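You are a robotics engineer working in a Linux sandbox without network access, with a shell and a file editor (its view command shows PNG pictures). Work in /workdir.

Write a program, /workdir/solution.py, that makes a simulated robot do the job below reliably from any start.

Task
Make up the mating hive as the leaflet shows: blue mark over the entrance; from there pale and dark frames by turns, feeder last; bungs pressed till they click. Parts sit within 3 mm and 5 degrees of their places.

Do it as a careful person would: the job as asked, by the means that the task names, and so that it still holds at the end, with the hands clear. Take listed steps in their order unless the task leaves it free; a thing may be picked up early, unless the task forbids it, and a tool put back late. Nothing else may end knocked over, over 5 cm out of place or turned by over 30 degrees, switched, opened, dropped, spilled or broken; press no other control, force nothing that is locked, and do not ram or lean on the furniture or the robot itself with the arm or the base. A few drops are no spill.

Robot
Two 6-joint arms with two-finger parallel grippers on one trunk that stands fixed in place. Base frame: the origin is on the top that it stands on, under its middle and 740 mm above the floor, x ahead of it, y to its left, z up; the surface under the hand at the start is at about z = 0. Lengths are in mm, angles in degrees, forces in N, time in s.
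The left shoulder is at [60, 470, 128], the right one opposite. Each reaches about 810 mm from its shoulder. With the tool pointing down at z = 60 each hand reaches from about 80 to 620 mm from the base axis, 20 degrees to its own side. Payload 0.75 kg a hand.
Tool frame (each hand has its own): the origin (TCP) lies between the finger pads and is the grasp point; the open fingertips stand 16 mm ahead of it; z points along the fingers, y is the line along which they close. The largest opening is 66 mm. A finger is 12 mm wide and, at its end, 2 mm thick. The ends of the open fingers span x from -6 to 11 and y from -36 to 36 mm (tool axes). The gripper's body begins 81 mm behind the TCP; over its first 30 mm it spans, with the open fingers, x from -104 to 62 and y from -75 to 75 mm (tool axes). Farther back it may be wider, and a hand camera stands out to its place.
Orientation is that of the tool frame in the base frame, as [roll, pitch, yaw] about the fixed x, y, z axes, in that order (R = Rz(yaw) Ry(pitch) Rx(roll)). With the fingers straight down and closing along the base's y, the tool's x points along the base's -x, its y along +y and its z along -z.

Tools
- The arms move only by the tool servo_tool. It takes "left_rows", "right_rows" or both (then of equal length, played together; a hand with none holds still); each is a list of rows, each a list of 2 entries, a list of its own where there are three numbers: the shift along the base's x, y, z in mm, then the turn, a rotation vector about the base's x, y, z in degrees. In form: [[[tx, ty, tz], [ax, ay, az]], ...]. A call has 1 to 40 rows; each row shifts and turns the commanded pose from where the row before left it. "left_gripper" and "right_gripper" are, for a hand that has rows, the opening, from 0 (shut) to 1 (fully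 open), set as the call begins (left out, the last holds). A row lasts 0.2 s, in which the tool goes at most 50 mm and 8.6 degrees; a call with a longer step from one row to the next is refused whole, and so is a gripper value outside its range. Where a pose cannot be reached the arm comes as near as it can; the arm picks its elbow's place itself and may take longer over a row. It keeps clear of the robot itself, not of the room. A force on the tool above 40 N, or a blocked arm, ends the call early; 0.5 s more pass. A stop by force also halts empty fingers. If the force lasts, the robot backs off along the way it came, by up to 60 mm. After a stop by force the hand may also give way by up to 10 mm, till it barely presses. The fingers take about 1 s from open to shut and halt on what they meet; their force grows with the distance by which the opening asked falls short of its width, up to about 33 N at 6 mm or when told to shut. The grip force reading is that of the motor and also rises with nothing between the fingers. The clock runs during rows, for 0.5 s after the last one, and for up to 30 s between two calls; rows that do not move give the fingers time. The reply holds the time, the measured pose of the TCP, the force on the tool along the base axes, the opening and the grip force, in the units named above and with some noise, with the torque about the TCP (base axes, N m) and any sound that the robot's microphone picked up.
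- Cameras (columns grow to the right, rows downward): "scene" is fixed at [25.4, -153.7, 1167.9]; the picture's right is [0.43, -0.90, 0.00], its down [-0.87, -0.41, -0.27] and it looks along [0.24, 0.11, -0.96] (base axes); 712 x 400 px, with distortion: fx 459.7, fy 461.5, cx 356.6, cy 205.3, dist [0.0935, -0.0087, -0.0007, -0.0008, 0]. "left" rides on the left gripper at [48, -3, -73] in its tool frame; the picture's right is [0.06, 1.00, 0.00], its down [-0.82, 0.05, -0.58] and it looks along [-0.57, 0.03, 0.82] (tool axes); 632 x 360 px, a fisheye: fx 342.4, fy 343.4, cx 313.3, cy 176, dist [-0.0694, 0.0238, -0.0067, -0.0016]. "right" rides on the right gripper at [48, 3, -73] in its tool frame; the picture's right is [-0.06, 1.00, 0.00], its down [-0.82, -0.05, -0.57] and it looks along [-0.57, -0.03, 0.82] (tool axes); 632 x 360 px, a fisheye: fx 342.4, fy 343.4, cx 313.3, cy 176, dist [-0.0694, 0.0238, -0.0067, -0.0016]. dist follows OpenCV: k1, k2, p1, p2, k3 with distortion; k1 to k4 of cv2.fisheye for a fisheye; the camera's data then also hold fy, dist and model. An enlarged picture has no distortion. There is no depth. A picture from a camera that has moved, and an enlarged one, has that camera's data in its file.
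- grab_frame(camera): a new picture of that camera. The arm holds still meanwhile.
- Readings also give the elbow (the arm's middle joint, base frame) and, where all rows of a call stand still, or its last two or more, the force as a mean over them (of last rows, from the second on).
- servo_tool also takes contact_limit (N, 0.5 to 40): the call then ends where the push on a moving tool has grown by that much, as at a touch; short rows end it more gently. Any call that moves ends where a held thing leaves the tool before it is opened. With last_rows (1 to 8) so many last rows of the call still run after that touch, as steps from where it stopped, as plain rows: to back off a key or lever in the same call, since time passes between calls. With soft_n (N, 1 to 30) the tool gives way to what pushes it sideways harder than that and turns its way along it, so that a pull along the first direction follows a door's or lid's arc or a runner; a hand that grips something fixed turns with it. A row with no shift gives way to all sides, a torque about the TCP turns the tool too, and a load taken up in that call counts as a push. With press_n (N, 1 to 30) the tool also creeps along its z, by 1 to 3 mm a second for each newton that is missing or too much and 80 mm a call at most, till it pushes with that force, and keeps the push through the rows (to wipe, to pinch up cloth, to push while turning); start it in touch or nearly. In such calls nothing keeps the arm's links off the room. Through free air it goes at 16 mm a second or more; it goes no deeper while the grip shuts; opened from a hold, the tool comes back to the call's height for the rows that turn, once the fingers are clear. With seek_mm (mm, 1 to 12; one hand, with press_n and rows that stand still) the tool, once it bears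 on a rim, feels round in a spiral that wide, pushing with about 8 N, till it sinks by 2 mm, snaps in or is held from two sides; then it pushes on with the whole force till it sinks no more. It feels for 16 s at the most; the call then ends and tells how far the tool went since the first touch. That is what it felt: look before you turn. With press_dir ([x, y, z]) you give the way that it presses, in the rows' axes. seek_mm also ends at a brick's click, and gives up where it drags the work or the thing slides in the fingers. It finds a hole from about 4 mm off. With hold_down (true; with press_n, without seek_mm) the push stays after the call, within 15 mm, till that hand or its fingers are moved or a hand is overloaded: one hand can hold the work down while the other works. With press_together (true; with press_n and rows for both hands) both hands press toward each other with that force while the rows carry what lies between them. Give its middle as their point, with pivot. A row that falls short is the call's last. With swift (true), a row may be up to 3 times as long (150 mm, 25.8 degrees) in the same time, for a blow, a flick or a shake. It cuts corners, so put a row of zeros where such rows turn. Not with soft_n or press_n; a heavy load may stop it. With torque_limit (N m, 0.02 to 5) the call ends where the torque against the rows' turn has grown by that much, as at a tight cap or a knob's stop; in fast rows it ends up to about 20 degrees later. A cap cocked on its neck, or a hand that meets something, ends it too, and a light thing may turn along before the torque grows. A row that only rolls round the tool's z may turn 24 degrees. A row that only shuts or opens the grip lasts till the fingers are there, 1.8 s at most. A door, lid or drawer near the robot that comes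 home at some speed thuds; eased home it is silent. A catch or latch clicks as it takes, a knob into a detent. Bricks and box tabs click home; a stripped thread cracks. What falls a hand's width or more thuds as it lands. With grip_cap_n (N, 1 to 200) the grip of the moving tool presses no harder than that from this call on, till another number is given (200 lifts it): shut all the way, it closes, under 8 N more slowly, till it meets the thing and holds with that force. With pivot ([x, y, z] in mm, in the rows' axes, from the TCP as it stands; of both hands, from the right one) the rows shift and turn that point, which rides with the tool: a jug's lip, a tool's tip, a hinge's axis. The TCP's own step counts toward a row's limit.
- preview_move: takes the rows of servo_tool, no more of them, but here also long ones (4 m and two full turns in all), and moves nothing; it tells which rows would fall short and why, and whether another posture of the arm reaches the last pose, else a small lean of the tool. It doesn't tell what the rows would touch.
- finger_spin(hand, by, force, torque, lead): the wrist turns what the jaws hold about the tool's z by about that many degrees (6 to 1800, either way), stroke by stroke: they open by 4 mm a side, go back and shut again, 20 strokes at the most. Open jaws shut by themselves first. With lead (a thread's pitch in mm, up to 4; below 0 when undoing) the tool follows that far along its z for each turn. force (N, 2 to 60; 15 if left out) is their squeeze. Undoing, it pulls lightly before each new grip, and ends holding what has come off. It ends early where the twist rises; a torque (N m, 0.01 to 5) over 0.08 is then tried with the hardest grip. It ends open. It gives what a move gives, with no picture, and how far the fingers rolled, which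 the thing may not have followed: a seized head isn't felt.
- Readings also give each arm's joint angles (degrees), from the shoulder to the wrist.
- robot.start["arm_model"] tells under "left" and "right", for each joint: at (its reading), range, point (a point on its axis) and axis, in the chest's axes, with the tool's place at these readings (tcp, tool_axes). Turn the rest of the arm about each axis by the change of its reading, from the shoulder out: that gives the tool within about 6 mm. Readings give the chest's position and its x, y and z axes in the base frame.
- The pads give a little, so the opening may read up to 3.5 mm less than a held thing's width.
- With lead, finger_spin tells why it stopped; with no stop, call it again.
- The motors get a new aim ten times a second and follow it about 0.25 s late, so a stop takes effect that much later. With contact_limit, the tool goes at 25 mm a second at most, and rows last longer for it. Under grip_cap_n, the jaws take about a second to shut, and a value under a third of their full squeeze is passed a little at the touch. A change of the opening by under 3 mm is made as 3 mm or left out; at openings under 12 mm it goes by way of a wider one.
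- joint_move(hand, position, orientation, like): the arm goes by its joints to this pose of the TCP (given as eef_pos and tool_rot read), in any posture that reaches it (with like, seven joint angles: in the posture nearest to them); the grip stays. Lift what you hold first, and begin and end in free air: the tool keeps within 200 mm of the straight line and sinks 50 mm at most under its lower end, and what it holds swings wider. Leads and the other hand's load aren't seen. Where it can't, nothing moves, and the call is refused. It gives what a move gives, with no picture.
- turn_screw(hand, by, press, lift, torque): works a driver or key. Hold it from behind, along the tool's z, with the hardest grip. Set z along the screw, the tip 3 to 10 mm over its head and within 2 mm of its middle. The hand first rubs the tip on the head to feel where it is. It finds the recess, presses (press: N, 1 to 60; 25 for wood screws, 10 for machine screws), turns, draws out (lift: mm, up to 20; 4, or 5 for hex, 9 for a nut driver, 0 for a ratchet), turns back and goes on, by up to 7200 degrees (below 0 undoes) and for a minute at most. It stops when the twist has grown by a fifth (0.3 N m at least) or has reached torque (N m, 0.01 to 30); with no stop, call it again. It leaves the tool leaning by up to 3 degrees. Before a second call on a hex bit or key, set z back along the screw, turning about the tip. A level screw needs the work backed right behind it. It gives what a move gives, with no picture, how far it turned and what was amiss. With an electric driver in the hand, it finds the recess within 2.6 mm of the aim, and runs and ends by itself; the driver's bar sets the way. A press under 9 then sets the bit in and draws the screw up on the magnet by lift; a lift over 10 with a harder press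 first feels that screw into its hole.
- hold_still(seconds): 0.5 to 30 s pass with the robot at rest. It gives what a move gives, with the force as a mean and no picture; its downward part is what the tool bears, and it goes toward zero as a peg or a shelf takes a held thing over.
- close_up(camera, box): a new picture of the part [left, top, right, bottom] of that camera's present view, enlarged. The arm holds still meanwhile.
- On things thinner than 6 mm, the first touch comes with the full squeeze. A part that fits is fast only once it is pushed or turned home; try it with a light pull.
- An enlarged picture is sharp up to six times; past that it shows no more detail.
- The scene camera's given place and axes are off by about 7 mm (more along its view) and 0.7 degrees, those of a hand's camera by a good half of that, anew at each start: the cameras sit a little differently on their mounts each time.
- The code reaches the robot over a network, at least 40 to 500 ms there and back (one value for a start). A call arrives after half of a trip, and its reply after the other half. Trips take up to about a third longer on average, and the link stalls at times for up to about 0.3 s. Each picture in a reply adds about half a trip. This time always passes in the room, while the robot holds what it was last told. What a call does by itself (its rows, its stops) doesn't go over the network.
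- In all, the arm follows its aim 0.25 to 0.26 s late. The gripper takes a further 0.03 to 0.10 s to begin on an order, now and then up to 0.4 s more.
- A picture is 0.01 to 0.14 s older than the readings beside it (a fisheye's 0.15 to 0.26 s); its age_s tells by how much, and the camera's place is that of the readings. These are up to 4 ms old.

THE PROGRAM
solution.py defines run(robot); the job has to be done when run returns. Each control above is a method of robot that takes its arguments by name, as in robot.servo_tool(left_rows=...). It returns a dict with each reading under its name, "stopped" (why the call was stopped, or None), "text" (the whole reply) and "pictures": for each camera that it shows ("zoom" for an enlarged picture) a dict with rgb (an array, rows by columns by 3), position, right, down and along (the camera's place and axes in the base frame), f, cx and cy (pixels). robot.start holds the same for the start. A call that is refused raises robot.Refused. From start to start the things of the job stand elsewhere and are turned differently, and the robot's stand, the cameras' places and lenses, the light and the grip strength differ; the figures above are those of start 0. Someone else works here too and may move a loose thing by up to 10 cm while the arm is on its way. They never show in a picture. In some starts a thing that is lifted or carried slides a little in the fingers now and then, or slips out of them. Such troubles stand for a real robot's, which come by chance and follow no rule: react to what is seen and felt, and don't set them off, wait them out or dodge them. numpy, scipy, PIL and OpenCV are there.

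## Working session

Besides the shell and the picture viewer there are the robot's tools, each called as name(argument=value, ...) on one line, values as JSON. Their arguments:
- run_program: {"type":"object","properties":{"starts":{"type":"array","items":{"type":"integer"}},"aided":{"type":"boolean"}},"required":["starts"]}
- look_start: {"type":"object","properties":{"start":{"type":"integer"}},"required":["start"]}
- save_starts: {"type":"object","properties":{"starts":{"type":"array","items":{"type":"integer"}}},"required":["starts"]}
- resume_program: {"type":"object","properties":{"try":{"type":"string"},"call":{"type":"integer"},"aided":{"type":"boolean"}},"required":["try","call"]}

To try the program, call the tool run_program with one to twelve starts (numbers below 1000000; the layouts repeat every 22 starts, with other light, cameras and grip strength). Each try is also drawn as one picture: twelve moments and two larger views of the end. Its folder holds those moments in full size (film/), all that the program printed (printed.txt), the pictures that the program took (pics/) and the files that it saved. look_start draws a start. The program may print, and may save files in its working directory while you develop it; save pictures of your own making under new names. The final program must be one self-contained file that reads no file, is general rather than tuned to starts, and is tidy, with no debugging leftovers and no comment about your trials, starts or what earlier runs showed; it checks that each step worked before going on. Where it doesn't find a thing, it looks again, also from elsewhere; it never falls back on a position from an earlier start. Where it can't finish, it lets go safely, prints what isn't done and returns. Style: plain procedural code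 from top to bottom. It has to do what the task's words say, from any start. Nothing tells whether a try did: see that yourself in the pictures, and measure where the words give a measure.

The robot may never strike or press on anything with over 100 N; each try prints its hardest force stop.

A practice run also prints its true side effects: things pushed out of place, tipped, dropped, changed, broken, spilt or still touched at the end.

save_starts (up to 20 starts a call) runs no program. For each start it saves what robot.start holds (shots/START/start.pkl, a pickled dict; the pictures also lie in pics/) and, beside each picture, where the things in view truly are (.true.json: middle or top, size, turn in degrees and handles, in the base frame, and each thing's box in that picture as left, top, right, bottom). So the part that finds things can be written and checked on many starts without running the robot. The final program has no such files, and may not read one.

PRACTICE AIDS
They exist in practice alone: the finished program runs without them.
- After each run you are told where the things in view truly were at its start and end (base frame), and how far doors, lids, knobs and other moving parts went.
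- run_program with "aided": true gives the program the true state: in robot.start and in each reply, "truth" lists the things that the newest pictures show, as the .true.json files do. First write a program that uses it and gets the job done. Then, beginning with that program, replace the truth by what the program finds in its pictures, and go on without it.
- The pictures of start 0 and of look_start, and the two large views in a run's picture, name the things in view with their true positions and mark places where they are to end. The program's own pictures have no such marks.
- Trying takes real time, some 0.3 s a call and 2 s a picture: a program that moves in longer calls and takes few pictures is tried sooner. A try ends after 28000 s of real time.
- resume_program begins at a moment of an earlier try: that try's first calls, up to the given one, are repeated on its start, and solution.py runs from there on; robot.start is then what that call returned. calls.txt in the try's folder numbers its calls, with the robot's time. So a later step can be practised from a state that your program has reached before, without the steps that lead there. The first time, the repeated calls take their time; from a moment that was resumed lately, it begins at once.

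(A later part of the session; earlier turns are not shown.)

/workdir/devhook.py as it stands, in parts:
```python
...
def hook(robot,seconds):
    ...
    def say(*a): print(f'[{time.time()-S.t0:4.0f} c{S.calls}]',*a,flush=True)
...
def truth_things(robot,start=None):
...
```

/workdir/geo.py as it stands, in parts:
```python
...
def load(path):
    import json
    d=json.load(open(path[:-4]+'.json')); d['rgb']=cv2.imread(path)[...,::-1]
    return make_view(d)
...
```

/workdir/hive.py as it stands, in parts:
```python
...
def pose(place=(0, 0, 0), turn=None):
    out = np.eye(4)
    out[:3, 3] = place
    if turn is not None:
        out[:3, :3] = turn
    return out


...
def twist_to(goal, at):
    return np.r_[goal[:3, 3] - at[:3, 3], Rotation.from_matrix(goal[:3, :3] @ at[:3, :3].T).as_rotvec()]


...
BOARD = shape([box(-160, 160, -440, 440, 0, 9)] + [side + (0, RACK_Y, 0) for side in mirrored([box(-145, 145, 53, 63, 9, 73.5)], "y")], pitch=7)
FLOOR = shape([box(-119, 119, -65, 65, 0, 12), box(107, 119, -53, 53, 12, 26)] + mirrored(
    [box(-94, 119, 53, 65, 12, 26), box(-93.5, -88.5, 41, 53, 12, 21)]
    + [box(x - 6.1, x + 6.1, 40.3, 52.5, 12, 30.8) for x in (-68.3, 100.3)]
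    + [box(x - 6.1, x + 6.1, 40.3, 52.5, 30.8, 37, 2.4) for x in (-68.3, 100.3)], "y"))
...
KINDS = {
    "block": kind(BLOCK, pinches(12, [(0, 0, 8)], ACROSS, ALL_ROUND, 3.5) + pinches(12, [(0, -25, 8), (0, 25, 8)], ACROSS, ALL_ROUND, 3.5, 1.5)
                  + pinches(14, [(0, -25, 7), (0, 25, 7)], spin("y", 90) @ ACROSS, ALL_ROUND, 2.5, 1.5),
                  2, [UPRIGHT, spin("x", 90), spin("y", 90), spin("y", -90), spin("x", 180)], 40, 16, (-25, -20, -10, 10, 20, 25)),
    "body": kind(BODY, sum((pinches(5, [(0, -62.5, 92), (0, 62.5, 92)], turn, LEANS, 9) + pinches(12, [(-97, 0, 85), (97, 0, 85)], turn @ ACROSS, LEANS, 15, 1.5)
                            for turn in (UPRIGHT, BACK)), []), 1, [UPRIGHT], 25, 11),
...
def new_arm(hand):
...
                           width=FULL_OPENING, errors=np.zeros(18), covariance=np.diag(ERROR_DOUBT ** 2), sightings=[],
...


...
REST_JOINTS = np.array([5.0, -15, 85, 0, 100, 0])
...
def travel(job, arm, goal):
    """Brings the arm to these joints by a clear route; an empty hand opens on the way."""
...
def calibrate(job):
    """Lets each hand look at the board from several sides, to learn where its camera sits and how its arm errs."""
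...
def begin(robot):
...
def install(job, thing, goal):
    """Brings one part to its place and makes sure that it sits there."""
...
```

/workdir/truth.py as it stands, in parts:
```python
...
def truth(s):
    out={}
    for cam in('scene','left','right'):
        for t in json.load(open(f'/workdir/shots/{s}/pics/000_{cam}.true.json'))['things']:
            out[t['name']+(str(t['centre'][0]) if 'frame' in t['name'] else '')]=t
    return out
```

```bash
cd /workdir; cat src/f_motion.py src/g_plan.py
```

```text
# ---------------------------------------------------------------------------
# Moving. Friction stops each joint short of its order, so the order leads the joint
# by an amount that is learnt for each of its two directions.
# ---------------------------------------------------------------------------

FULL_OPENING = 66.0
FRICTION_LEADS = ((-0.17, -2.1, -0.75, -0.2, -0.35, -0.2), (0.17, -0.1, 0.15, 0.2, 0.2, 0.2))


class Mishap(Exception):
    """A step did not go as planned; the parts have to be looked at again."""


def read_tool(reply, hand):
    return pose(reply[hand + "_eef_pos"], Rotation.from_euler("xyz", reply[hand + "_tool_rot"], degrees=True).as_matrix())


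def take_readings(job, reply):
    """Notes both arms' joints, refined by the finer reading of the tool's pose, and the openings."""
    for hand, arm in job.arms.items():
        joints = np.delete(np.array(reply[hand + "_joint angles"], float), 2)
        tool, grain = chain(hand, joints)[-1], spread(0.1, 0.1)
        slopes = jacobian(hand, joints, tool[:3, 3]) / grain[:, None]
        arm.joints = joints + np.linalg.solve(slopes.T @ slopes + 100 * np.eye(6), slopes.T @ (twist_to(read_tool(reply, hand), tool) / grain))
        arm.width = reply[hand + "_gripper_width"]
    return reply


def new_arm(hand):
    return SimpleNamespace(hand=hand, joints=None, order=None, lead=np.array(FRICTION_LEADS),
                           width=FULL_OPENING, errors=np.zeros(18), covariance=np.diag(ERROR_DOUBT ** 2), sightings=[],
                           given_mount=None, mount=None, lens=None, held=None, grip=None)


def sync_order(job, arm, rise=0.0):
    """Gives the arm a known order, which rows alone can't do."""
    at = shifted(chain(arm.hand, arm.joints + arm.lead.mean(0))[-1], (0, 0, rise))
    angles = Rotation.from_matrix(at[:3, :3]).as_euler("xyz", degrees=True)
    take_readings(job, job.robot.joint_move(hand=arm.hand, position=list(at[:3, 3]), orientation=list(angles), like=list(np.insert(arm.joints, 2, 0))))
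    arm.order = joints_for(arm.hand, at)[0]


def send(job, arm, orders, **options):
    """Plays joint orders as rows of servo_tool, and returns the last reply."""
    tools = [chain(arm.hand, order)[-1] for order in [arm.order, *orders]]
    rows = []
    for twist in map(twist_to, tools[1:], tools):
        parts = int(max(np.linalg.norm(twist[:3]) / 48, np.linalg.norm(twist[3:]) / DEG / 8.3)) + 1
        rows += [[list(twist[:3] / parts), list(twist[3:] / DEG / parts)]] * parts
    for first in range(0, len(rows), 40):
        reply = take_readings(job, job.robot.servo_tool(**{arm.hand + "_rows": rows[first:first + 40]}, **options))
        if reply["stopped"]:
            arm.order = arm.joints + arm.lead.mean(0)
            raise Mishap(f"the {arm.hand} arm was stopped: {reply['stopped']}")
    arm.order = orders[-1]
    return reply


def set_opening(job, arm, width):
    return send(job, arm, [arm.order], **{arm.hand + "_gripper": width / FULL_OPENING})


def drive(job, arm, path, pace=30.0, free=True, **options):
    """Follows a path of joints from rest to rest, at up to pace mm a row. In free air it also learns the leads."""
    path = np.array(path)
    tools = [chain(arm.hand, joints)[-1] for joints in path]
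    lengths = np.cumsum([0] + [max(np.multiply(gap(a, b), (1, 5))) + 1e-6 for a, b in zip(tools, tools[1:])])
    share = np.linspace(0, 1, int(1.6 * lengths[-1] / pace) + 3)
    steps = np.stack([np.interp(lengths[-1] * (1 - np.cos(np.pi * share)) / 2, lengths, column) for column in path.T], 1)
    moving, onward = np.ptp(path, axis=0) > 0.04, np.diff(steps, axis=0) > 0
    leads = np.where(moving, np.where(onward, arm.lead[1], arm.lead[0]), arm.order - path[0])
    reply = send(job, arm, steps + np.r_[leads[:1], leads], **options)
    for joint in np.flatnonzero(moving & free):
        side = int(onward[-1, joint])
        change = 0.8 * (arm.order[joint] - arm.joints[joint] - arm.lead[side, joint])
        arm.lead[side, joint] += change
        arm.lead[1 - side, joint] += change * 0.7 * (lengths[-1] > 20)
    return reply


def glide(job, arm, goal, pace=12.0, free=True):
    """Moves the hand along a straight line."""
    start = hand_at(arm)
    shares = np.linspace(0, 1, int(max(np.multiply(gap(goal, start), (1, 4))) / 10) + 2)
    path, spare = joints_to(arm, many_nudged(start, shares[:, None] * twist_to(goal, start)))
    if spare[1:].min() < -4 or np.abs(np.diff(path, axis=0)).max() > 30:
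        raise Mishap(f"the {arm.hand} arm can't reach along its line")
    return drive(job, arm, path, pace, free)


def settle(job, arm, goal, point=FINGERTIP, within=(0.6, 0.6, 1.5), free=True):
    """Corrects the hand's pose until a point that rides with it is near enough to where it should be."""
    for _ in range(5):
        at = hand_at(arm)
        if (np.abs(carry(at, point) - carry(goal, point)) < within).all() and gap(at, goal)[1] < 0.6:
            break
        glide(job, arm, goal, 8, free)


# ---------------------------------------------------------------------------
# Planning: clear routes, places to look from, and which hand holds a part how.
# ---------------------------------------------------------------------------

APPROACH = 55.0
REST_JOINTS = np.array([5.0, -15, 85, 0, 100, 0])


def obstacles(job, but=()):
    fixed = [(TABLE, np.eye(4)), (MAST, np.eye(4))] + [(ARM_FOOT, pose(shoulder(hand) * (1, 1, 0))) for hand in OTHER]
    if "board" in job.things:
        fixed.append((LEAFLET_ROOM, job.things["board"].at))
    return fixed + [(thing.form, thing.at) for name, thing in job.things.items() if name not in but]


def hand_shapes(arm, at, width=None):
    held = [(arm.held.form, at @ arm.grip)] if arm.held else []
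    return [(fingers(round(arm.width if width is None else width)), at), (PALM, at)] + held


def arm_shapes(arm, joints=None):
    """The upper arm, the forearm, the hand and what it holds."""
    joints = arm.joints if joints is None else joints
    links = chain(arm.hand, joints + arm.errors[6:12])
    return [(UPPER_ARM_LINK, links[1]), (FOREARM_LINK, links[2])] + hand_shapes(arm, hand_at(arm, joints))


def room_around(job, arm, joints, enough=20.0):
    """How far the arm is from the things, and, with a wider berth, from the other arm."""
    shapes = arm_shapes(arm, joints)
    things = apart(shapes[1:], obstacles(job, but=[arm.held.name] if arm.held else []), enough)
    return min(things, apart(shapes, arm_shapes(job.arms[OTHER[arm.hand]]), enough + 25) - 25)


def raised(arm, joints, height):
    """The joints for the hand that much higher, drawn toward the shoulder as far as the reach asks."""
    at = shifted(hand_at(arm, joints), (0, 0, height))
    inward = unit((shoulder(arm.hand) - carry(at, (0, 0, -WRIST_TO_TCP))) * (1, 1, 0))
    options, spare = joints_to(arm, np.array([shifted(at, inward * by) for by in range(0, 200, 20)]))
    return options[np.argmax(spare > 8)] if (spare > 8).any() else joints


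def route(job, arm, goal):
    """Corners in joint space by which the arm gets to the goal without coming near anything."""
    start, random = arm.joints, np.random.default_rng(0)
    ends = [(hand_at(arm, joints), room_around(job, arm, joints)) for joints in (start, goal)]

    def clear(corners):
        for a, b in zip(corners, corners[1:]):
            for joints in np.linspace(a, b, int(np.abs(b - a) @ (9, 9, 6, 3, 4, 2) / 25) + 2)[1:]:
                at = hand_at(arm, joints)
                need = min([20] + [room - 1.5 + 0.12 * np.dot(gap(at, end), (1, 1)) for end, room in ends])
                if room_around(job, arm, joints) < need:
                    return False
        return True

    options = [[]]
    for height in (50, 100, 170):
        first, last = raised(arm, start, height), raised(arm, goal, height)
        options += [[raised(arm, (start + goal) / 2, height)], [first], [last], [first, last]]
    for _ in range(40):
        middle = (start + goal) / 2 + random.normal(size=6) * (20, 10, 10, 15, 10, 25) + (0, -15, 0, 0, 0, 0)
        middle = np.clip(middle, (-100, -60, 30, -100, 25, -165), (130, 60, 150, 100, 115, 165))
        options.append([raised(arm, start, random.uniform(20, 120)), middle, raised(arm, goal, random.uniform(20, 120))])
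    for between in options:
        if clear([start, *between, goal]):
            return [start, *between, goal]
    raise Mishap(f"the {arm.hand} arm has no clear way")


def viewpoint(job, arm, sights, avoid=(), across=None):
    """The joints from which the arm's camera best sees these shapes, clear of the shapes to avoid and not along the line across."""
    target = carry(sights[0][1], (sights[0][0]["low"] + sights[0][0]["high"]) / 2)
    hands = []
    for heading, lean, distance in product(range(0, 360, 20), (-25, -10, 5, 20), (220, 280, 350)):
        turn = hand_turn(heading, lean)
        hands.append(pose(target - turn @ carry(arm.mount, (0, 0, distance)), turn))
    options, spare = joints_to(arm, np.array(hands))
    screens = obstacles(job, but=[name for name, thing in job.things.items() if any(thing.at is at for _, at in sights)])
    best = (-np.inf, None)
    for joints in [arm.joints, *options[spare > 12]]:
        shapes, camera = arm_shapes(arm, joints), hand_at(arm, joints) @ arm.mount
        offset = carry(inverse(camera), target)
        value = -np.linalg.norm(offset) / 700 - np.hypot(*offset[:2]) / 300 - np.abs(joints - arm.joints).sum() / 2500
        value += 0.1 * (joints is arm.joints) - (0 if across is None else 0.4 * (camera[:3, 2] @ across) ** 2)
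        if value + 0.6 > best[0] and apart(shapes[1:], screens + list(sights), 45) > 40 and apart(shapes, avoid, 70) > 65:
            seen = [len(outline(arm.lens, camera, form, at, screens + list(avoid[:4]))[0]) / len(form["points"]) for form, at in sights]
            best = max(best, (value + min(np.mean(seen), 0.6), joints), key=lambda choice: choice[0])
    return best[1]


def resting_places(job, thing):
    """Poses in which a part can be set down on the way, to be taken up again differently."""
    board, others = job.things["board"].at, obstacles(job, but=[thing.name, "board"])[1:]
    if thing.form is FRAME:
        return [board @ pose((x, RACK_Y, 12.5)) for x in RACK_SLOTS]
    spots = []
    for x, y in [*product(range(-260, 101, 40), range(-400, 401, 40)), carry(inverse(board), thing.home[:3, 3])[:2]]:
        inside = min(160 - abs(x), 440 - abs(y))
        spot = carry(board, (x, y, 9 if inside > 0 else 0))
        if abs(inside) > 35 and spot[0] > 150:
            free = apart([(SMALL_BUNG, pose(spot))], others + [(BOARD, shifted(board, (0, 0, -20)))], 150)
            spots.append((free - 0.15 * np.linalg.norm(spot - thing.at[:3, 3]), spot))
    chosen = [spots[-1][1]]
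    for _, spot in sorted(spots, key=lambda choice: -choice[0]):
        if len(chosen) < 5 and all(np.linalg.norm(spot - other) > 90 for other in chosen[1:]):
            chosen.append(spot)
    rests = thing.kind.rests[:2]
    return [rest_on(thing.kind, spot, spin("z", yaw) @ rest) for spot in chosen for rest in rests for yaw in range(0, 360, 30)]


def rest_on(part, spot, turn):
    """The pose of a part so turned, with its middle over the spot."""
    return pose(spot - (turn @ part.middle) * (1, 1, 0) - (0, 0, (part.form["corners"] @ turn[2]).min()), turn)


def hold_costs(arm, hands, lift):
    """A quick cost for each pose of the hand, which is infinite out of reach or in the table."""
    backed, lifted = hands.copy(), hands.copy()
    backed[..., :3, 3] -= APPROACH * hands[..., :3, 2]
    lifted[..., 2, 3] += lift
    (joints, spare), (upper, spare_lifted) = joints_to(arm, hands), joints_to(arm, lifted)
    spare = np.minimum.reduce([spare, spare_lifted, joints_to(arm, backed)[1]])
    lowest = (hands[..., 2, :3] @ PALM["corners"].T).min(-1) + hands[..., 2, 3]
    lean, look = (np.arccos(np.clip(-hands[..., 2, :3] @ way, -1, 1)) / DEG for way in ((0, 0, 1), arm.mount[:3, 2]))
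    cost = 25 / (np.maximum(spare, 0) + 2) + (lean / 45) ** 2 + (look / 80) ** 2 + 30 * hands[..., 2, 1] ** 2 + (joints[..., 5] / 200) ** 2
    return np.where((spare > 2) & (lowest > 3) & (lean < 62) & (np.abs(upper - joints).max(-1) < 60), cost, np.inf)


def opening_for(width):
    return min(width + 12, FULL_OPENING)


def meets_itself(job, arm, at):
    """Whether the robot would refuse this pose for being too near its own foot."""
    if np.linalg.norm((at[:3, 3] - shoulder(arm.hand))[:2]) > 270:
        return False
    path = np.r_[np.linspace(arm.order, REST_JOINTS, 3), np.linspace(REST_JOINTS, joints_to(arm, shifted(at, (0, 0, -5)))[0], 5)[1:]]
    tools = [chain(arm.hand, joints)[-1] for joints in path]
    rows = [[list(twist[:3]), list(twist[3:] / DEG)] for twist in map(twist_to, tools[1:], tools)]
    return "no clear posture" in job.robot.preview_move(**{arm.hand + "_rows": rows})["text"]


def crowding(job, arm, thing, place, at, width, in_hand=False):
    """The cost of the hand's nearness to other things while it holds a part there; infinite where it would touch them."""
    others, backed = obstacles(job, but=[thing.name]) + ([] if in_hand else [(thing.form, place)]), at @ pose((0, 0, -APPROACH))
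    tips = 2 * in_hand + min(apart([(fingers(round(opening_for(width))), at @ pose((0, 0, -back)))], others, 4) for back in (0, 12, 30))
    if tips < 1:
        return np.inf
    palm = 2 * in_hand + apart([(PALM, at), (PALM, backed), (fingers(FULL_OPENING), backed)], others, 20)
    return np.inf if palm < 3 or meets_itself(job, arm, at) else 1.5 / tips + 6 / (palm - 1)


def plan_move(job, thing, goal):
    """The first move of the cheapest way to get a part to its goal: the arm, its grasp and width, and where it sets the part down."""
    part, arms = thing.kind, list(job.arms.values())
    holder = next((arm for arm in arms if arm.held is thing), None)
    grasps = part.grasps + ([(inverse(holder.grip), holder.width, 0)] if holder else [])
    held_as, widths, extras = (np.array(column) for column in zip(*grasps))
    in_hand = (arms.index(holder) + 1) * len(grasps) - 1 if holder else None
    for most_moves in (1, 4):
        places = [thing.home if holder else thing.at, goal] + (resting_places(job, thing) if most_moves > 1 else [])
        poses = [place @ (part.likenesses if index or holder else part.takings) for index, place in enumerate(places)]
        table = [np.concatenate([hold_costs(arm, alike @ held_as[:, None], part.lift) for arm in arms]) for alike in poses]
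        for index, place in enumerate(places[2:], 2):
            if apart([(thing.form, shifted(place, (0, 0, 9)))], obstacles(job, but=[thing.name]), 9) < (0 if thing.form is FRAME else 8):
                table[index][:] = np.inf
        best, checked = np.array([costs.min(1) for costs in table]), set()
        for _ in range(3000):
            steps = cheapest_moves(best, np.tile(extras, 2), most_moves, in_hand)
            steps = [(place, hold, table[place][hold].argmin()) for place, hold in steps]
            hands = [poses[place][like] @ held_as[hold % len(grasps)] for place, hold, like in steps]
            unchecked = [(step, at) for step, at in zip(steps, hands) if step not in checked]
            if not unchecked:
                break
            (place, hold, like), at = unchecked[0]
            table[place][hold, like] += crowding(job, arms[hold // len(grasps)], thing, places[place], at, widths[hold % len(grasps)], hold == in_hand)
            best[place, hold] = table[place][hold].min()
            checked.add((place, hold, like))
        if steps and not unchecked:
            down = 0 if holder else 1
            place, hold, like = steps[down]
            return SimpleNamespace(arm=arms[hold // len(grasps)], width=widths[hold % len(grasps)], grasp=inverse(thing.at) @ hands[0],
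                                   like_grasp=held_as[hold % len(grasps)], place=poses[place][like], hand=hands[down], last=place == 1)
    raise Mishap(f"no hand can bring the {thing.name} to its place")


def cheapest_moves(costs, extras, most_moves, first_hold):
    """The places and holds, in turn taking up and setting down, that lead from place 0 (or from a hold) to place 1."""
    at_place, trail, outcomes = np.where(np.arange(len(costs)) == 0, 0, np.inf), [], []
    for move in range(most_moves):
        taking = at_place[:, None] + costs
        holding = taking.min(0) + extras + 10
        if move == 0 and first_hold is not None:
            holding = np.where(np.arange(len(holding)) == first_hold, 0, np.inf)
        at_place = (holding + costs).min(1)
        trail.append((taking.argmin(0), (holding + costs).argmin(1)))
        outcomes.append(at_place[1])
    steps, place = [], 1
    for sources, holds in reversed(trail[:np.argmin(outcomes) + 1] if np.isfinite(min(outcomes)) else []):
        steps = [(sources[holds[place]], holds[place]), (place, holds[place])] + steps
        place = sources[holds[place]]
    return steps[first_hold is not None:]
```

```bash
cd /workdir; cat src/h_look.py src/j_work.py src/k_job.py; echo ------; cat devhook.py x2.py dev.py devworld.py build.py truth.py
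```

```text
# ---------------------------------------------------------------------------
# Looking with the hands' cameras.
# ---------------------------------------------------------------------------

def travel(job, arm, goal):
    """Brings the arm to these joints by a clear route; an empty hand opens on the way."""
    corners = route(job, arm, goal)
    for corner in corners[1:]:
        if np.abs(corner - arm.joints).max() > 0.5:
            opening = {arm.hand + "_gripper": 1.0} if corner is goal and not arm.held else {}
            drive(job, arm, np.linspace(arm.joints, corner, 12), 28 if arm.held else 42, **opening)


def hand_view(job, arm, close=False):
    """A new picture from a hand's camera, of its whole view or enlarged about the middle."""
    if close:
        half = int(0.4 * arm.lens["f"])
        x, y = int(arm.lens["cx"]), int(arm.lens["cy"])
        view = make_view(job.robot.close_up(camera=arm.hand, box=[x - half, y - half, x + half, y + half])["pictures"]["zoom"])
    else:
        view = make_view(job.robot.grab_frame(camera=arm.hand)["pictures"][arm.hand])
    back = inverse(hand_at(arm) @ arm.mount)
    view["screens"] = [(form, back @ at) for form, at in arm_shapes(arm)[2:3] + arm_shapes(job.arms[OTHER[arm.hand]])[:4]]
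    return view, arm.hand


def find_mount(arm, views):
    """Finds where the camera sits on its hand, from the open fingers in its pictures."""
    items = {"fingers": item(np.eye(4), None, finger_outline()), "camera": item(arm.given_mount, doubt_of(arm.given_mount, 3, 0.5))}
    shots = [(dict(view, screens=[]), "camera") for view in views]
    best_fit(shots, items, "camera", search(shots, items, "camera"), (8, 5, 3, 3))
    arm.mount = items["camera"]["at"]
    arm.lens = dict(views[0], screens=[(fingers(FULL_OPENING), inverse(arm.mount))])
    return items["camera"]


def look(job, shots, thing=None, doubt=None, starts=()):
    """Finds the cameras from the firm things and then the thing itself, notes the sightings, and tells the thing's score."""
    items = {name: item(other.at, None, other.form, other.firm) for name, other in job.things.items()}
    for _, hand in shots:
        arm = job.arms[hand]
        camera, slopes = error_slopes(arm, arm.joints)
        items[hand] = item(camera, np.linalg.cholesky(2 * slopes @ arm.covariance @ slopes.T + np.diag(spread(1.2, 0.35) ** 2)))
    for shot in shots:
        hand = shot[1]
        fit([shot], items, (8, 5, 3))
        if items[hand]["count"] > 60 and (len(job.arms[hand].sightings) < 3 or items[hand]["score"] < 0.3):
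            best_fit([shot], items, hand, [items[hand]["at"]] + search([shot], items, hand, 4000))
    if thing:
        items[thing.name] = item(thing.at, doubt, thing.form)
        best_fit(shots, items, thing.name, [thing.at, *starts] + search(shots, items, thing.name, keep=3))
    fit(shots, items, (3, 2))
    for _, hand in shots:
        if items[hand]["count"] > 60 and items[hand]["score"] > 0.3:
            job.arms[hand].sightings.append((job.arms[hand].joints, items[hand]["at"], items[hand]["covariance"]))
            learn_errors(job.arms[hand])
    return items


def found(result):
    return result["count"] > 20 and result["score"] > 0.3


def examine(job, shots, thing, shift, turn):
    """Finds a resting thing that is within about shift mm and turn degrees of where it is believed to be."""
    middle = pose(carry(thing.at, (thing.form["low"] + thing.form["high"]) / 2))
    result = look(job, shots, thing, doubt_of(thing.at, shift, turn, middle))[thing.name]
    if found(result):
        thing.at = result["at"]
    return found(result)


def examine_held(job, arm, watcher):
    """Finds how the held part sits in the fingers."""
    thing, shots = arm.held, [hand_view(job, arm)] + ([hand_view(job, watcher, close=True)] if watcher else [])
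    for scale in (1, 3):
        thing.at = hand_at(arm) @ arm.grip
        doubt = doubt_of(thing.at, np.multiply((2.5, 1.5, 2.5), scale), np.multiply((3, 4, 3), scale), hand_at(arm) @ pose(FINGERTIP))
        result = look(job, shots, thing, doubt)[thing.name]
        if found(result):
            thing.at, arm.grip = result["at"], inverse(hand_at(arm)) @ result["at"]
            break
    return found(result)


def calibrate(job):
    """Lets each hand look at the board from several sides, to learn where its camera sits and how its arm errs."""
    floor, board = job.things["floor"], job.things["board"]
    for arm in job.arms.values():
        hands, views = [], [arm.lens]
        for y, heading, lean, distance in product((-80, 0), range(0, 360, 20), (-35, -20, -5, 10), (260, 320, 380)):
            turn = hand_turn(heading, lean)
            hands.append(pose(carry(board.at, (-30, y, 30)) - turn @ carry(arm.mount, (0, 0, distance)), turn))
        options, spare = joints_to(arm, np.array(hands))
        options = [joints for joints in options[(spare > 15) & (np.abs(options[:, 5]) < 130)] if room_around(job, arm, joints, 55) > 50]
        distances = -np.abs(np.array(options) - REST_JOINTS).sum(1)
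        for count in range(5):
            joints = options[distances.argmax()]
            travel(job, arm, joints)
            shots = [hand_view(job, arm)]
            if count < 2:
                views.append(shots[0][0])
                find_mount(arm, views)
            examine(job, shots, floor, (1, 1, 0.2), (0.1, 0.1, 0.5))
            distances = np.minimum(distances if count else np.inf, np.linalg.norm((np.array(options) - joints) * (2, 2, 2, 1, 1, 0.4), axis=1))
        if len(arm.sightings) < 2:
            raise Mishap(f"the {arm.hand} camera can't make out the board")
        travel(job, arm, REST_JOINTS)


# ---------------------------------------------------------------------------
# Taking a part up and setting it down.
# ---------------------------------------------------------------------------

def backed(at, by=APPROACH):
    return at @ pose((0, 0, -by))


def post_watcher(job, thing, move):
    """Moves the other arm out of the way, to where it can watch the part being set down. Returns it if it can."""
    arm, other = move.arm, job.arms[OTHER[move.arm.hand]]
    stations = [shifted(move.hand, (0, 0, thing.kind.mouth + 6)), shifted(move.hand, (0, 0, thing.kind.lift + 20)), backed(move.hand)]
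    if not arm.held:
        stations += [thing.at @ move.grasp, backed(thing.at @ move.grasp), shifted(thing.at @ move.grasp, (0, 0, thing.kind.lift))]
    avoid = sum((arm_shapes(arm, joints_to(arm, at)[0])[:4] for at in stations), [])
    sights = [(thing.form, shifted(move.place, (0, 0, thing.kind.mouth + 6)))]
    joints = viewpoint(job, other, sights, avoid, (move.hand @ arm.mount)[:3, 2])
    goal = REST_JOINTS if joints is None else joints
    if goal is not other.joints:
        if apart(arm_shapes(other, goal), arm_shapes(arm), 70) < 60:
            travel(job, arm, REST_JOINTS)
        travel(job, other, goal)
    return None if joints is None else other


def check_hold(arm, width):
    if not width - 4.5 < arm.width < width + 5:
        raise Mishap(f"the {arm.hand} hand doesn't hold the part: its fingers are {arm.width} mm apart")


def take(job, thing, move):
    """Looks at the part from close by, grips it and lifts it. Returns False if it has to be planned anew."""
    arm, planned = move.arm, thing.at
    travel(job, arm, joints_to(arm, backed(thing.at @ move.grasp))[0])
    if not examine(job, [hand_view(job, arm)], thing, (5, 5, 2), (2, 2, 3)):
        raise Mishap(f"the {thing.name} is not where it was")
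    goal = thing.at @ move.grasp
    if max(gap(goal, planned @ move.grasp)) > 8:
        return False
    set_opening(job, arm, opening_for(move.width))
    glide(job, arm, backed(goal, 22), 16)
    settle(job, arm, backed(goal, 22), within=(1.5, 1.5, 3))
    glide(job, arm, goal, 8)
    settle(job, arm, goal, within=(1, 1, 1))
    set_opening(job, arm, 0)
    check_hold(arm, move.width)
    slip = inverse(hand_at(arm)) @ goal
    arm.held, arm.grip, thing.home = thing, pose(slip[:3, 3] * (1, 0, 1)) @ inverse(move.like_grasp), thing.at
    glide(job, arm, shifted(hand_at(arm), (0, 0, thing.kind.lift)), 12)
    check_hold(arm, move.width)
    return True


def lower(job, arm, goal, height):
    """Lowers the hand step by step from that height until it lags behind, and returns how far it stays above the goal."""
    for aim in np.linspace(height, -3, int(height / 7) + 2)[1:]:
        glide(job, arm, shifted(goal, (0, 0, aim)), 6, free=False)
        left = hand_at(arm)[2, 3] - goal[2, 3]
        if left - aim > 9:
            break
    return left


def let_go(job, arm):
    """Opens the fingers a little with the arm at ease, and draws them back."""
    arm.held.at, at = hand_at(arm) @ arm.grip, hand_at(arm)
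    send(job, arm, [arm.joints + arm.lead.mean(0)])
    arm.held = None
    set_opening(job, arm, opening_for(arm.width))
    glide(job, arm, backed(at), 14)


def put(job, move, watcher):
    """Carries the held part to its place, lines it up by sight, lowers it and lets go."""
    arm, thing, width = move.arm, move.arm.held, move.arm.width
    part = thing.kind
    travel(job, arm, joints_to(arm, shifted(move.hand, (0, 0, part.lift)))[0])
    heights = [part.lift] * (part.lift > part.mouth + 30) + [part.mouth + 6] * 4
    for attempt, height in enumerate(heights):
        check_hold(arm, width)
        if attempt or height < part.lift:
            glide(job, arm, shifted(move.place @ inverse(arm.grip), (0, 0, height)), 14)
        examine_held(job, arm, watcher)
        goal = move.place @ inverse(arm.grip)
        point = carry(arm.grip, part.middle)
        settle(job, arm, shifted(goal, (0, 0, height - 1)), point, (0.5, 0.5, 3) if height < part.lift else (2, 2, 4))
        if height < part.lift and lower(job, arm, goal, height - 1) < 2.5:
            break
    let_go(job, arm)


# ---------------------------------------------------------------------------
# The job.
# ---------------------------------------------------------------------------

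def begin(robot):
    job = SimpleNamespace(robot=robot, arms={hand: new_arm(hand) for hand in OTHER}, things={})
    take_readings(job, robot.start)
    for hand, arm in job.arms.items():
        view = make_view(robot.start["pictures"][hand])
        arm.given_mount = inverse(read_tool(robot.start, hand)) @ view["given"]
        find_mount(arm, [view])
        sync_order(job, arm, 30)
    return job


def misplaced(thing, goal):
    """How far a part is from its place, as a share of what is allowed."""
    middle = pose(thing.kind.middle)
    if thing.form["drums"]:
        return max(gap(thing.at @ middle, goal @ middle)[0] / 2.2, np.arccos(min(thing.at[:3, 2] @ goal[:3, 2], 1)) / DEG / 8)
    return min(max(np.divide(gap(thing.at @ middle, goal @ like @ middle), (2.2, 3.5))) for like in thing.kind.likenesses)


def install(job, thing, goal):
    """Brings one part to its place and makes sure that it sits there."""
    for _ in range(2):
        move = plan_move(job, thing, goal)
        watcher = post_watcher(job, thing, move)
        if not move.arm.held and not take(job, thing, move):
            continue
        put(job, move, watcher)
        shots = [hand_view(job, move.arm)] + ([hand_view(job, watcher, close=True)] if watcher else [])
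        if examine(job, shots, thing, 2.5, 2.5) and misplaced(thing, goal) < 1:
            return True
    return False
------
# practice only: logging hooks, appended to hive.py
def hook(robot,seconds):
    import sys,time,pickle; sys.path.insert(0,'/workdir')
    import dev; dev.watchdog(seconds); G=globals(); S=SimpleNamespace(n=0,t0=time.time(),calls=0,leads=[],looks=[]); G['DEV']=S
    def wrap(name):
        def deco(f):
            old=G[name]; G[name]=lambda *a,**k:f(old,*a,**k)
        return deco
    def say(*a): print(f'[{time.time()-S.t0:4.0f} c{S.calls}]',*a,flush=True)
    G['say']=say
    for m in ('servo_tool','joint_move','grab_frame','close_up','preview_move','hold_still'):
        def count(m=m,old=getattr(robot,m)):
            def f(**k):
                S.calls+=1; r=old(**k); S.last=r
                if 'truth' in r and m in('grab_frame','close_up'): S.truth=r['truth']
                for key in r:
                    if 'sound' in key or 'hear' in key: say('   SOUND',key,r[key])
                return r
            return f
        try: setattr(robot,m,count())
        except Exception as e: print('no hook',e)
    def overlay(view,camera,items,focus):
        im=np.clip(view['rgb'],0,255).astype(np.uint8)[...,::-1].copy()
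        for n,t in items.items():
            if t['seen']:
                p,w=outline(view,camera,t['form'],t['at'],screens_for(items,n))
                if len(p):
                    for q in traces(view,inverse(camera)@t['at'],p,w)[0]: cv2.circle(im,tuple(np.round(q*16).astype(int)),11,(255,0,255) if n==focus else (255,160,0),-1,cv2.LINE_AA,4)
        return im
    G['overlay']=overlay
    @wrap('look')
    def _(old,job,shots,thing=None,*a,**k):
        before={h:(hand_at(job.arms[h]) if h in job.arms else None) for _,h in shots}; at=thing.at if thing else None
        state=pickle.dumps(dict(things={n:(t.at,t.firm) for n,t in job.things.items()},arms={h:{k:(v.name if k=='held' and v else v) for k,v in vars(x).items() if k!='lens'} for h,x in job.arms.items()},
            shots=[({k:(v.astype(np.uint8) if k=='rgb' else v) for k,v in view.items() if k not in('gx','gy','distances','nearness','screens')},h) for view,h in shots],thing=thing.name if thing else None,a=a))
        items=old(job,shots,thing,*a,**k); S.n+=1; open(f'look{S.n:03d}.pkl','wb').write(state); out=f'  look{S.n}'
        for view,h in shots:
            cv2.imwrite(f'ov{S.n:03d}_{h}.jpg',overlay(view,items[h]['at'],items,thing.name if thing else None))
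            if before[h] is not None:
                e=twist_to(hand_at(job.arms[h]),before[h]); out+=f" {h[0]}:{items[h]['count']}/{items[h]['score']:.2f} d{e[:3].round(1)}{np.linalg.norm(e[3:])/DEG:.1f}"
        if thing:
            r=items[thing.name]; e=twist_to(r['at'],at); out+=f" | {thing.name} {r['count']}/{r['score']:.2f} at{r['at'][:3,3].round(1)} d{e[:3].round(1)}{(e[3:]/DEG).round(1)}"
        say(out); return items
    @wrap('find_mount')
    def _(old,arm,views):
        r=old(arm,views); e=twist_to(arm.mount,arm.given_mount); say('  mount',arm.hand,r['count'],round(r['score'],2),e[:3].round(1),(e[3:]/DEG).round(2)); return r
    @wrap('plan_move')
    def _(old,job,thing,goal):
        m=old(job,thing,goal); z=m.hand[:3,2]
        say('PLAN',thing.name,m.arm.hand,'held' if m.arm.held else '','w',m.width,'tip',carry(m.grasp,FINGERTIP).round(),f"lean {np.degrees(np.arccos(-z[2])):.0f}@{np.degrees(np.arctan2(z[1],z[0])):.0f} cam{'under' if m.hand[2,0]<0 else 'top'}",'goal' if m.last else 'REST',m.place[:3,3].round(1)); return m
    @wrap('settle')
    def _(old,job,arm,goal,point=FINGERTIP,*a,**k):
        c=S.calls; old(job,arm,goal,point,*a,**k); say('   settle',S.calls-c,(carry(hand_at(arm),point)-carry(goal,point)).round(1),round(gap(hand_at(arm),goal)[1],1))
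    @wrap('lower')
    def _(old,job,arm,goal,*a,**k):
        r=old(job,arm,goal,*a,**k); e=twist_to(hand_at(arm),goal); say('   lower',e[:3].round(1),(e[3:]/DEG).round(1),'F',S.last.get(arm.hand+'_force'),'w',arm.width); return r
    @wrap('check_hold')
    def _(old,arm,width):
        if abs(arm.width-getattr(S,'w',0))>0.25: say('   width',arm.width,'of',width)
        S.w=arm.width; old(arm,width)
    @wrap('drive')
    def _(old,job,arm,path,pace=30.0,free=True,**k):
        q0=arm.joints; r=old(job,arm,path,pace,free,**k); path=np.array(path)
        S.leads.append((arm.hand,q0,path[-1],path[-1]-path[max(len(path)-2,0)],arm.order,arm.joints,free,arm.held.name if arm.held else None))
        if len(S.leads)%20==0: pickle.dump(S.leads,open('leads.pkl','wb'))
        if np.abs(arm.joints-path[-1]).max()>3: say('   OFF',arm.hand,(arm.joints-path[-1]).round(1),r['text'][-200:].replace('\n',' '))
        return r
    return S
def truth_things(robot,start=None):
    import devworld
    T={t['name']+(str(t['centre'][0]) if 'frame' in t['name'] else ''):t for t in (robot.start['truth'] if isinstance(robot.start['truth'],list) else robot.start['truth']['things'])}
    out=devworld.world(None,T)
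    for n,t in out.items():
        t.kind=None if t.kind is None else KINDS[next(k for k,v in devworld.KINDS.items() if v is t.kind)]
        t.form=t.kind.form if t.kind else {'board':BOARD,'floor':FLOOR}[n]
    return out
def run(robot):
    S=hook(robot,900)
    job=begin(robot); job.things=truth_things(robot)
    for arm in job.arms.values(): travel(job,arm,REST_JOINTS)
    calibrate(job)
    for arm in job.arms.values(): say(arm.hand,arm.errors[:3],arm.errors[3:6]/DEG,arm.errors[6:12],arm.errors[12:15],arm.errors[15:]/DEG)
    T=job.things
    for name,on,off in (('block','floor',(-81.5,0,12)),('body','floor',(16,0,26)),('feeder','body',(78,0,12)),('pale frame 1','body',(-78,0,12))):
        goal=T[on].at@pose(off)
        try: say('RESULT',name,install(job,T[name],goal),twist_to(T[name].at,goal)[:3].round(1))
        except Mishap as e:
            say('MISHAP',e)
            if hasattr(robot,'reply'): T[name].at=goal
            else: return
        T['body'].firm=name!='block'
# practice helpers
import pickle,time,threading,os,sys
import numpy as np
np.set_printoptions(precision=2,suppress=True,linewidth=200)
def watchdog(seconds):
    def bark():
        print('WATCHDOG: real time is up',flush=True); os._exit(3)
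    t=threading.Timer(seconds,bark); t.daemon=True; t.start()
# things from the saved truth (practice only)
from hive import *
from truth import truth
import numpy as np
def new_thing(name,kind,at,form=None,firm=False):
    k=KINDS.get(kind); return SimpleNamespace(name=name,kind=k,form=form or k.form,at=at,home=at,firm=firm)
def world(s,T=None):
    T=T or truth(s); out={}
    c=lambda n:np.array(T[n]['centre'])
    b=c('hive work board')*(1,1,0) if 'hive work board' in T else np.array([375,0,0.])
    out['board']=new_thing('board',None,pose(b),BOARD,True); out['floor']=new_thing('floor',None,pose(b+(-1,0,9)),FLOOR,True)
    for name,kind,tn in(('block','block','entrance block'),('body','body','hive body'),('cover','cover','hive inner cover'),('roof','roof','hive roof'),('big bung','big bung','feed bung'),('small bung','small bung','queen cell bung')):
        if tn not in T: continue
        t=T[tn]; R=spin('z',t['yaw']+90)
        if name=='block': R=R@(spin('y',90) if t['tilt']>45 else spin('x',t['tilt']*np.sign(R[0,1])))
        if 'bung' in name: R=R@spin('y',t['tilt'])
        out[name]=new_thing(name,kind,pose(c(tn)-R@KINDS[kind].middle,R))
    n={'dark':0,'pale':0}
    for x,col in zip(RACK_SLOTS,'dark pale dark feeder pale dark pale'.split()):
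        name=col if col=='feeder' else f'{col} frame {n[col]+1}'; n[col]=n.get(col,0)+1
        out[name]=new_thing(name,'frame',pose(b+(x,RACK_Y,12.5)))
    return out
import glob,sys
def build(out='hive.py',extra=()):
    s=''.join(open(f).read() for f in sorted(glob.glob('/workdir/src/*.py')))
    for f in extra: s+='\n\n'+open(f).read()
    open('/workdir/'+out,'w').write(s)
if __name__=='__main__':
    build('hive.py')
    if len(sys.argv)>1: build('solution.py',[a for a in sys.argv[1:] if a!='-'])
import json
def truth(s):
    out={}
    for cam in('scene','left','right'):
        for t in json.load(open(f'/workdir/shots/{s}/pics/000_{cam}.true.json'))['things']:
            out[t['name']+(str(t['centre'][0]) if 'frame' in t['name'] else '')]=t
    return out
```

View /workdir/start0/pics/000_scene.png

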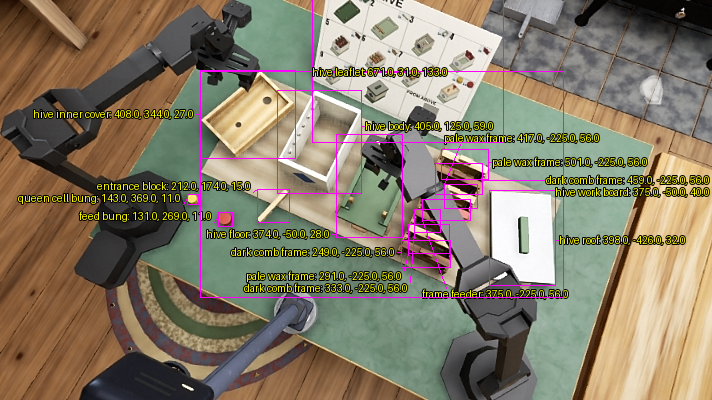

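```bash
cd /workdir; ls runs; ls runs/004_start0/pics; ls v | head -80; python3 -c "
from truth import truth
for k,v in truth(0).items(): print(k,{a:b for a,b in v.items() if a not in('name','box')})
"; tail -30 runs/013_start0/calls.txt | cut -c1-200
```

```text
002_start1
003_start0
004_start0
005_start0
006_start0
007_start0
008_start22
009_start0
010_start0
011_start0
012_start0
013_start0
000_left.json
000_left.png
000_right.json
000_right.png
000_scene.json
000_scene.png
002_scene.json
002_scene.png
003_zoom.json
003_zoom.png
004_zoom.json
004_zoom.png
005_zoom.json
005_zoom.png
006_zoom.json
006_zoom.png
007_zoom.json
007_zoom.png
008_zoom.json
008_zoom.png
009_zoom.json
009_zoom.png
010_zoom.json
010_zoom.png
011_zoom.json
011_zoom.png
012_zoom.json
012_zoom.png
a.png
b.png
m0.png
m12.png
m18.png
m6.png
entrance block {'centre': [212.0, 174.0, 15.0], 'size': [104.0, 12.0, 14.0], 'yaw': -18.0, 'tilt': 8, 'foot_top_z': [0.0, 29.0]}
hive body {'centre': [405.0, 125.0, 59.0], 'size': [130.0, 206.0, 100.0], 'yaw': -90.0, 'tilt': 0, 'foot_top_z': [9.0, 109.0]}
pale wax frame417.0 {'centre': [417.0, -225.0, 56.0], 'size': [118.0, 18.0, 85.0], 'yaw': -90.0, 'tilt': 0, 'foot_top_z': [13.0, 98.0]}
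dark comb frame249.0 {'centre': [249.0, -225.0, 56.0], 'size': [118.0, 18.0, 85.0], 'yaw': -90.0, 'tilt': 0, 'foot_top_z': [13.0, 98.0]}
pale wax frame291.0 {'centre': [291.0, -225.0, 56.0], 'size': [118.0, 18.0, 85.0], 'yaw': -90.0, 'tilt': 0, 'foot_top_z': [13.0, 98.0]}
dark comb frame333.0 {'centre': [333.0, -225.0, 56.0], 'size': [118.0, 18.0, 85.0], 'yaw': -90.0, 'tilt': 0, 'foot_top_z': [13.0, 98.0]}
pale wax frame501.0 {'centre': [501.0, -225.0, 56.0], 'size': [118.0, 18.0, 85.0], 'yaw': -90.0, 'tilt': 0, 'foot_top_z': [13.0, 98.0]}
dark comb frame459.0 {'centre': [459.0, -225.0, 56.0], 'size': [118.0, 18.0, 85.0], 'yaw': -90.0, 'tilt': 0, 'foot_top_z': [13.0, 98.0]}
frame feeder375.0 {'centre': [375.0, -225.0, 56.0], 'size': [118.0, 18.0, 85.0], 'yaw': -90.0, 'tilt': 0, 'foot_top_z': [13.0, 98.0]}
hive inner cover {'centre': [408.0, 344.0, 27.0], 'size': [130.0, 206.0, 35.0], 'yaw': -111.0, 'tilt': 0, 'foot_top_z': [9.0, 44.0]}
hive roof {'centre': [398.0, -426.0, 32.0], 'size': [147.0, 223.0, 46.0], 'yaw': 111.0, 'tilt': 0, 'foot_top_z': [9.0, 55.0]}
feed bung {'centre': [131.0, 269.0, 11.0], 'size': [32.0, 32.0, 22.0], 'yaw': 16.0, 'tilt': 0, 'foot_top_z': [0.0, 22.0]}
queen cell bung {'centre': [143.0, 369.0, 11.0], 'size': [24.0, 24.0, 22.0], 'yaw': 163.0, 'tilt': 0, 'foot_top_z': [0.0, 22.0]}
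hive floor {'centre': [374.0, -50.0, 28.0], 'size': [130.0, 238.0, 37.0], 'yaw': -90.0, 'tilt': 0, 'foot_top_z': [9.0, 46.0]}
hive work board {'centre': [375.0, -50.0, 40.0], 'size': [880.0, 320.0, 80.0], 'yaw': -90.0, 'tilt': 0, 'foot_top_z': [0.0, 80.0]}
hive leaflet {'centre': [671.0, 31.0, 133.0], 'size': [420.0, 193.0, 265.0], 'yaw': -92.0, 'tilt': 0, 'foot_top_z': [0.0, 265.0]}
116 238.4 s servo_tool
117 243.0 s servo_tool
118 243.0 s grab_frame
119 244.7 s servo_tool
120 246.4 s servo_tool
121 248.4 s servo_tool
122 249.5 s servo_tool
123 250.7 s servo_tool
124 251.9 s servo_tool
125 255.4 s servo_tool
126 257.1 s servo_tool
127 260.3 s servo_tool
128 260.4 s grab_frame
129 260.4 s close_up
130 262.6 s servo_tool
131 263.9 s servo_tool
132 266.3 s servo_tool
133 266.4 s grab_frame
134 266.4 s close_up
135 268.5 s servo_tool
136 269.9 s servo_tool
137 271.1 s servo_tool
138 272.4 s servo_tool
139 273.8 s servo_tool
140 275.2 s servo_tool
141 275.9 s servo_tool
142 276.9 s servo_tool
143 279.3 s servo_tool
144 279.3 s grab_frame
145 279.4 s close_up
```

```bash
cd /workdir; tail -5 runs/013_start0/printed.txt | cut -c1-200; cat >> devhook.py <<'EOF'
def save(job,tag):
    import pickle
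    kn=lambda t:None if t.kind is None else next(k for k,v in KINDS.items() if v is t.kind)
    st=dict(calls=DEV.calls,things={n:dict({k:v for k,v in vars(t).items() if k not in('kind','form')},kind=kn(t)) for n,t in job.things.items()},
        arms={h:{k:(v.name if k=='held' and v else {a:b for a,b in v.items() if a not in('distances','nearness','gx','gy','rgb')} if k=='lens' else v) for k,v in vars(x).items()} for h,x in job.arms.items()},
        rest={k:v for k,v in vars(job).items() if k not in('robot','arms','things')})
    pickle.dump(st,open(f'ck_{tag}.pkl','wb')); say('CHECKPOINT',tag,'call',DEV.calls)
def restore(robot,path):
    import pickle
    st=pickle.load(open(path,'rb')); job=SimpleNamespace(robot=robot,arms={},things={},**st['rest'])
    for n,t in st['things'].items():
        k=KINDS.get(t['kind']); job.things[n]=SimpleNamespace(**dict(t,kind=k,form=k.form if k else {'board':BOARD,'floor':FLOOR}[n]))
    for h,x in st['arms'].items():
        job.arms[h]=SimpleNamespace(**dict(vars(new_arm(h)),**dict(x,held=job.things[x['held']] if x['held'] else None)))
    if 'DEV' in globals(): DEV.calls=st['calls']
    return job
EOF
cat > x3.py <<'EOF'
def run(robot):
    S=hook(robot,1500)
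    job=begin(robot); job.things=truth_things(robot)
    for arm in job.arms.values(): travel(job,arm,REST_JOINTS)
    calibrate(job); save(job,'cal')
    T=job.things
    for name,on,off in (('block','floor',(-80.5,0,12)),('body','floor',(16,0,26)),('feeder','body',(78,0,12)),('dark frame 1','body',(-52,0,12)),('dark frame 2','body',(0,0,12)),('dark frame 3','body',(52,0,12)),
                        ('pale frame 1','body',(-78,0,12)),('pale frame 2','body',(-26,0,12)),('pale frame 3','body',(26,0,12)),('cover','body',(0,0,92))):
        goal=T[on].at@pose(off)
        try: say('RESULT',name,install(job,T[name],goal),twist_to(T[name].at,goal)[:3].round(1))
        except Mishap as e:
            say('MISHAP',e)
            if hasattr(robot,'reply'): T[name].at=goal
            else: return
        T['body'].firm=name!='block'
        save(job,name.replace(' ','_'))
EOF
python3 build.py devhook.py x3.py; cat fake.py | head -40; timeout 500 python3 fake.py 0 2>&1 | grep -E "RESULT|MISHAP|Error|Trace|PLAN|line" | head -40
```

```text
[ 284 c134]   look23 r:469/0.52 d[ 0.  -0.1  0.1]0.1 l:653/0.59 d[-0.1 -0.1 -0.1]0.0 | pale frame 1 242/0.44 at[313.1 -50.8  82.8] d[ 0.4 -0.6  0.2][-0.2 -0.3 -0.2]
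[ 286 c135]    settle 1 [ 0.4  0.4 -0.1] 0.4
[ 295 c140]    lower [-0.9 -0.4  0.1] [-0.2  0.3  0.1] F [-0.7, -1.0, 17.6] w 30.8
[ 302 c145]   look24 r:634/0.56 d[ 0.   0.5 -0.5]0.0 l:687/0.61 d[-0.   0.1 -0.1]0.1 | pale frame 1 191/0.60 at[310.7 -50.4  46.8] d[-0.1  0.1 -0.9][-0.1  0.1  0. ]
[ 302 c145] RESULT pale frame 1 True [-1.4 -0.5 -0.8]
# crude kinematic stand-in for dry runs: exact arms, the start's pictures, every grip succeeds
import pickle,runpy,sys,os,numpy as np
sys.path.insert(0,'/workdir')
from hive import *
from truth import truth
s=int(sys.argv[1]) if len(sys.argv)>1 else 0
class R:
    Refused=KeyError
    def __init__(r):
        r.start=pickle.load(open(f'/workdir/shots/{s}/start.pkl','rb')); r.start['truth']=list(truth(s).values())
        r.T={h:read_tool(r.start,h) for h in OTHER}; r.w={h:66. for h in OTHER}
    def reply(r):
        o={'stopped':None,'text':''}
        for h in OTHER:
            o[h+'_eef_pos']=r.T[h][:3,3]; o[h+'_tool_rot']=Rotation.from_matrix(r.T[h][:3,:3]).as_euler('xyz',degrees=True)
            o[h+'_joint angles']=np.insert(joints_for(h,r.T[h])[0],2,0); o[h+'_gripper_width']=r.w[h]; o[h+'_force']=[0,0,0]
        return o
    def servo_tool(r,**k):
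        for h in OTHER:
            for t,a in k.get(h+'_rows',[]): assert np.linalg.norm(t)<=50 and np.linalg.norm(a)<=8.6; r.T[h]=nudged(r.T[h],np.r_[t,np.array(a)*DEG])
            if h+'_gripper' in k: r.w[h]=k[h+'_gripper']*66 if k[h+'_gripper'] else r.w[h]-12
        return r.reply()
    def joint_move(r,hand,position,orientation,like=None): r.T[hand]=pose(position,Rotation.from_euler('xyz',orientation,degrees=True).as_matrix()); return r.reply()
    def preview_move(r,**k): return {'text':''}
    def hold_still(r,**k): return r.reply()
    def grab_frame(r,camera): return {'pictures':{camera:r.start['pictures'][camera]}}
    def close_up(r,camera,box): return {'pictures':{'zoom':r.start['pictures'][camera]}}
os.makedirs('/tmp/mock',exist_ok=True); os.chdir('/tmp/mock')
G={}; exec(compile(open('/workdir/solution.py').read(),'solution.py','exec'),G)
def look(job,shots,thing=None,doubt=None,starts=()):
    items={n:item(t.at,None,t.form,False) for n,t in job.things.items()}
    for _,h in shots:
        a=job.arms[h]; items[h]=item(hand_at(a)@a.mount); a.sightings.append(0)
    for t in items.values(): t['count']=100; t['score']=.6
    return items
G['look']=look
G['run'](R())
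[   3 c28] PLAN block left  w 12 tip [-0.  1.  5.] lean 10@-90 camunder goal [293.5 -50.   21. ]
[   5 c52] PLAN block right  w 12 tip [-0.  0.  4.] lean 0@0 camtop goal [293.5 -50.   21. ]
[   5 c74] RESULT block False [-0.1 -0.2 -3.3]
[   5 c74] PLAN body left  w 5 tip [ 4. 62. 84.] lean 25@-0 camtop goal [390. -50.  35.]
[   6 c95] PLAN body right  w 5 tip [  1. -63.  83.] lean 5@0 camunder goal [390. -50.  35.]
[   6 c115] RESULT body False [-0.  -0.  -3.1]
[   6 c115] PLAN feeder right  w 31.6 tip [ 2. -0. 76.] lean 35@-0 camtop goal [468.  -50.   43.9]
[   6 c140] PLAN feeder right  w 31.6 tip [-2. -0. 76.] lean 35@-0 camtop goal [468.  -50.   43.9]
[   7 c162] RESULT feeder False [ 0. -0. -3.]
[   7 c162] PLAN dark frame 1 right  w 31.6 tip [-1.  0. 75.] lean 15@-0 camtop goal [338.  -50.   43.9]
[   7 c190] PLAN dark frame 1 right  w 31.6 tip [-1. -0. 75.] lean 20@-0 camtop goal [338.  -50.   43.9]
[   8 c213] RESULT dark frame 1 False [ 0. -0. -3.]
[   8 c213] PLAN dark frame 2 right  w 31.6 tip [-1.  0. 75.] lean 20@-0 camtop goal [390.  -50.   43.9]
[   8 c241] PLAN dark frame 2 right  w 31.6 tip [-2. -0. 75.] lean 25@-0 camtop goal [390.  -50.   43.9]
[   8 c264] RESULT dark frame 2 False [ 0. -0. -3.]
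[   8 c264] PLAN dark frame 3 right  w 31.6 tip [ 2. -0. 76.] lean 30@-0 camtop goal [442.  -50.   43.9]
[   9 c291] PLAN dark frame 3 right  w 31.6 tip [-2. -0. 76.] lean 30@-0 camtop goal [442.  -50.   43.9]
[   9 c313] RESULT dark frame 3 False [ 0. -0. -3.]
[   9 c313] PLAN pale frame 1 right  w 31.6 tip [ 0.  0. 75.] lean 0@-132 camtop goal [312.  -50.   43.9]
[  10 c339] PLAN pale frame 1 right  w 31.6 tip [ 0. -0. 75.] lean 0@-132 camtop goal [312.  -50.   43.9]
[  10 c361] RESULT pale frame 1 False [-0. -0. -3.]
[  10 c361] PLAN pale frame 2 right  w 31.6 tip [-1.  0. 75.] lean 15@-0 camtop goal [364.  -50.   43.9]
[  11 c389] PLAN pale frame 2 right  w 31.6 tip [-1.  0. 75.] lean 20@-0 camtop goal [364.  -50.   43.9]
[  11 c412] RESULT pale frame 2 False [ 0. -0. -3.]
[  11 c412] PLAN pale frame 3 right  w 31.6 tip [ 2. -0. 75.] lean 25@-0 camtop goal [416.  -50.   43.9]
[  12 c439] PLAN pale frame 3 right  w 31.6 tip [-2.  0. 76.] lean 30@-0 camtop goal [416.  -50.   43.9]
[  12 c462] RESULT pale frame 3 False [ 0. -0. -3.]
[  12 c462] PLAN cover left  w 8 tip [-99.  -3.  18.] lean 20@-90 camtop goal [390.  -50.  123.9]
[  13 c483] PLAN cover right  w 8 tip [  1. -61.  18.] lean 5@-0 camunder goal [390.  -50.  123.9]
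[  13 c502] RESULT cover False [-0. -0. -3.]
```

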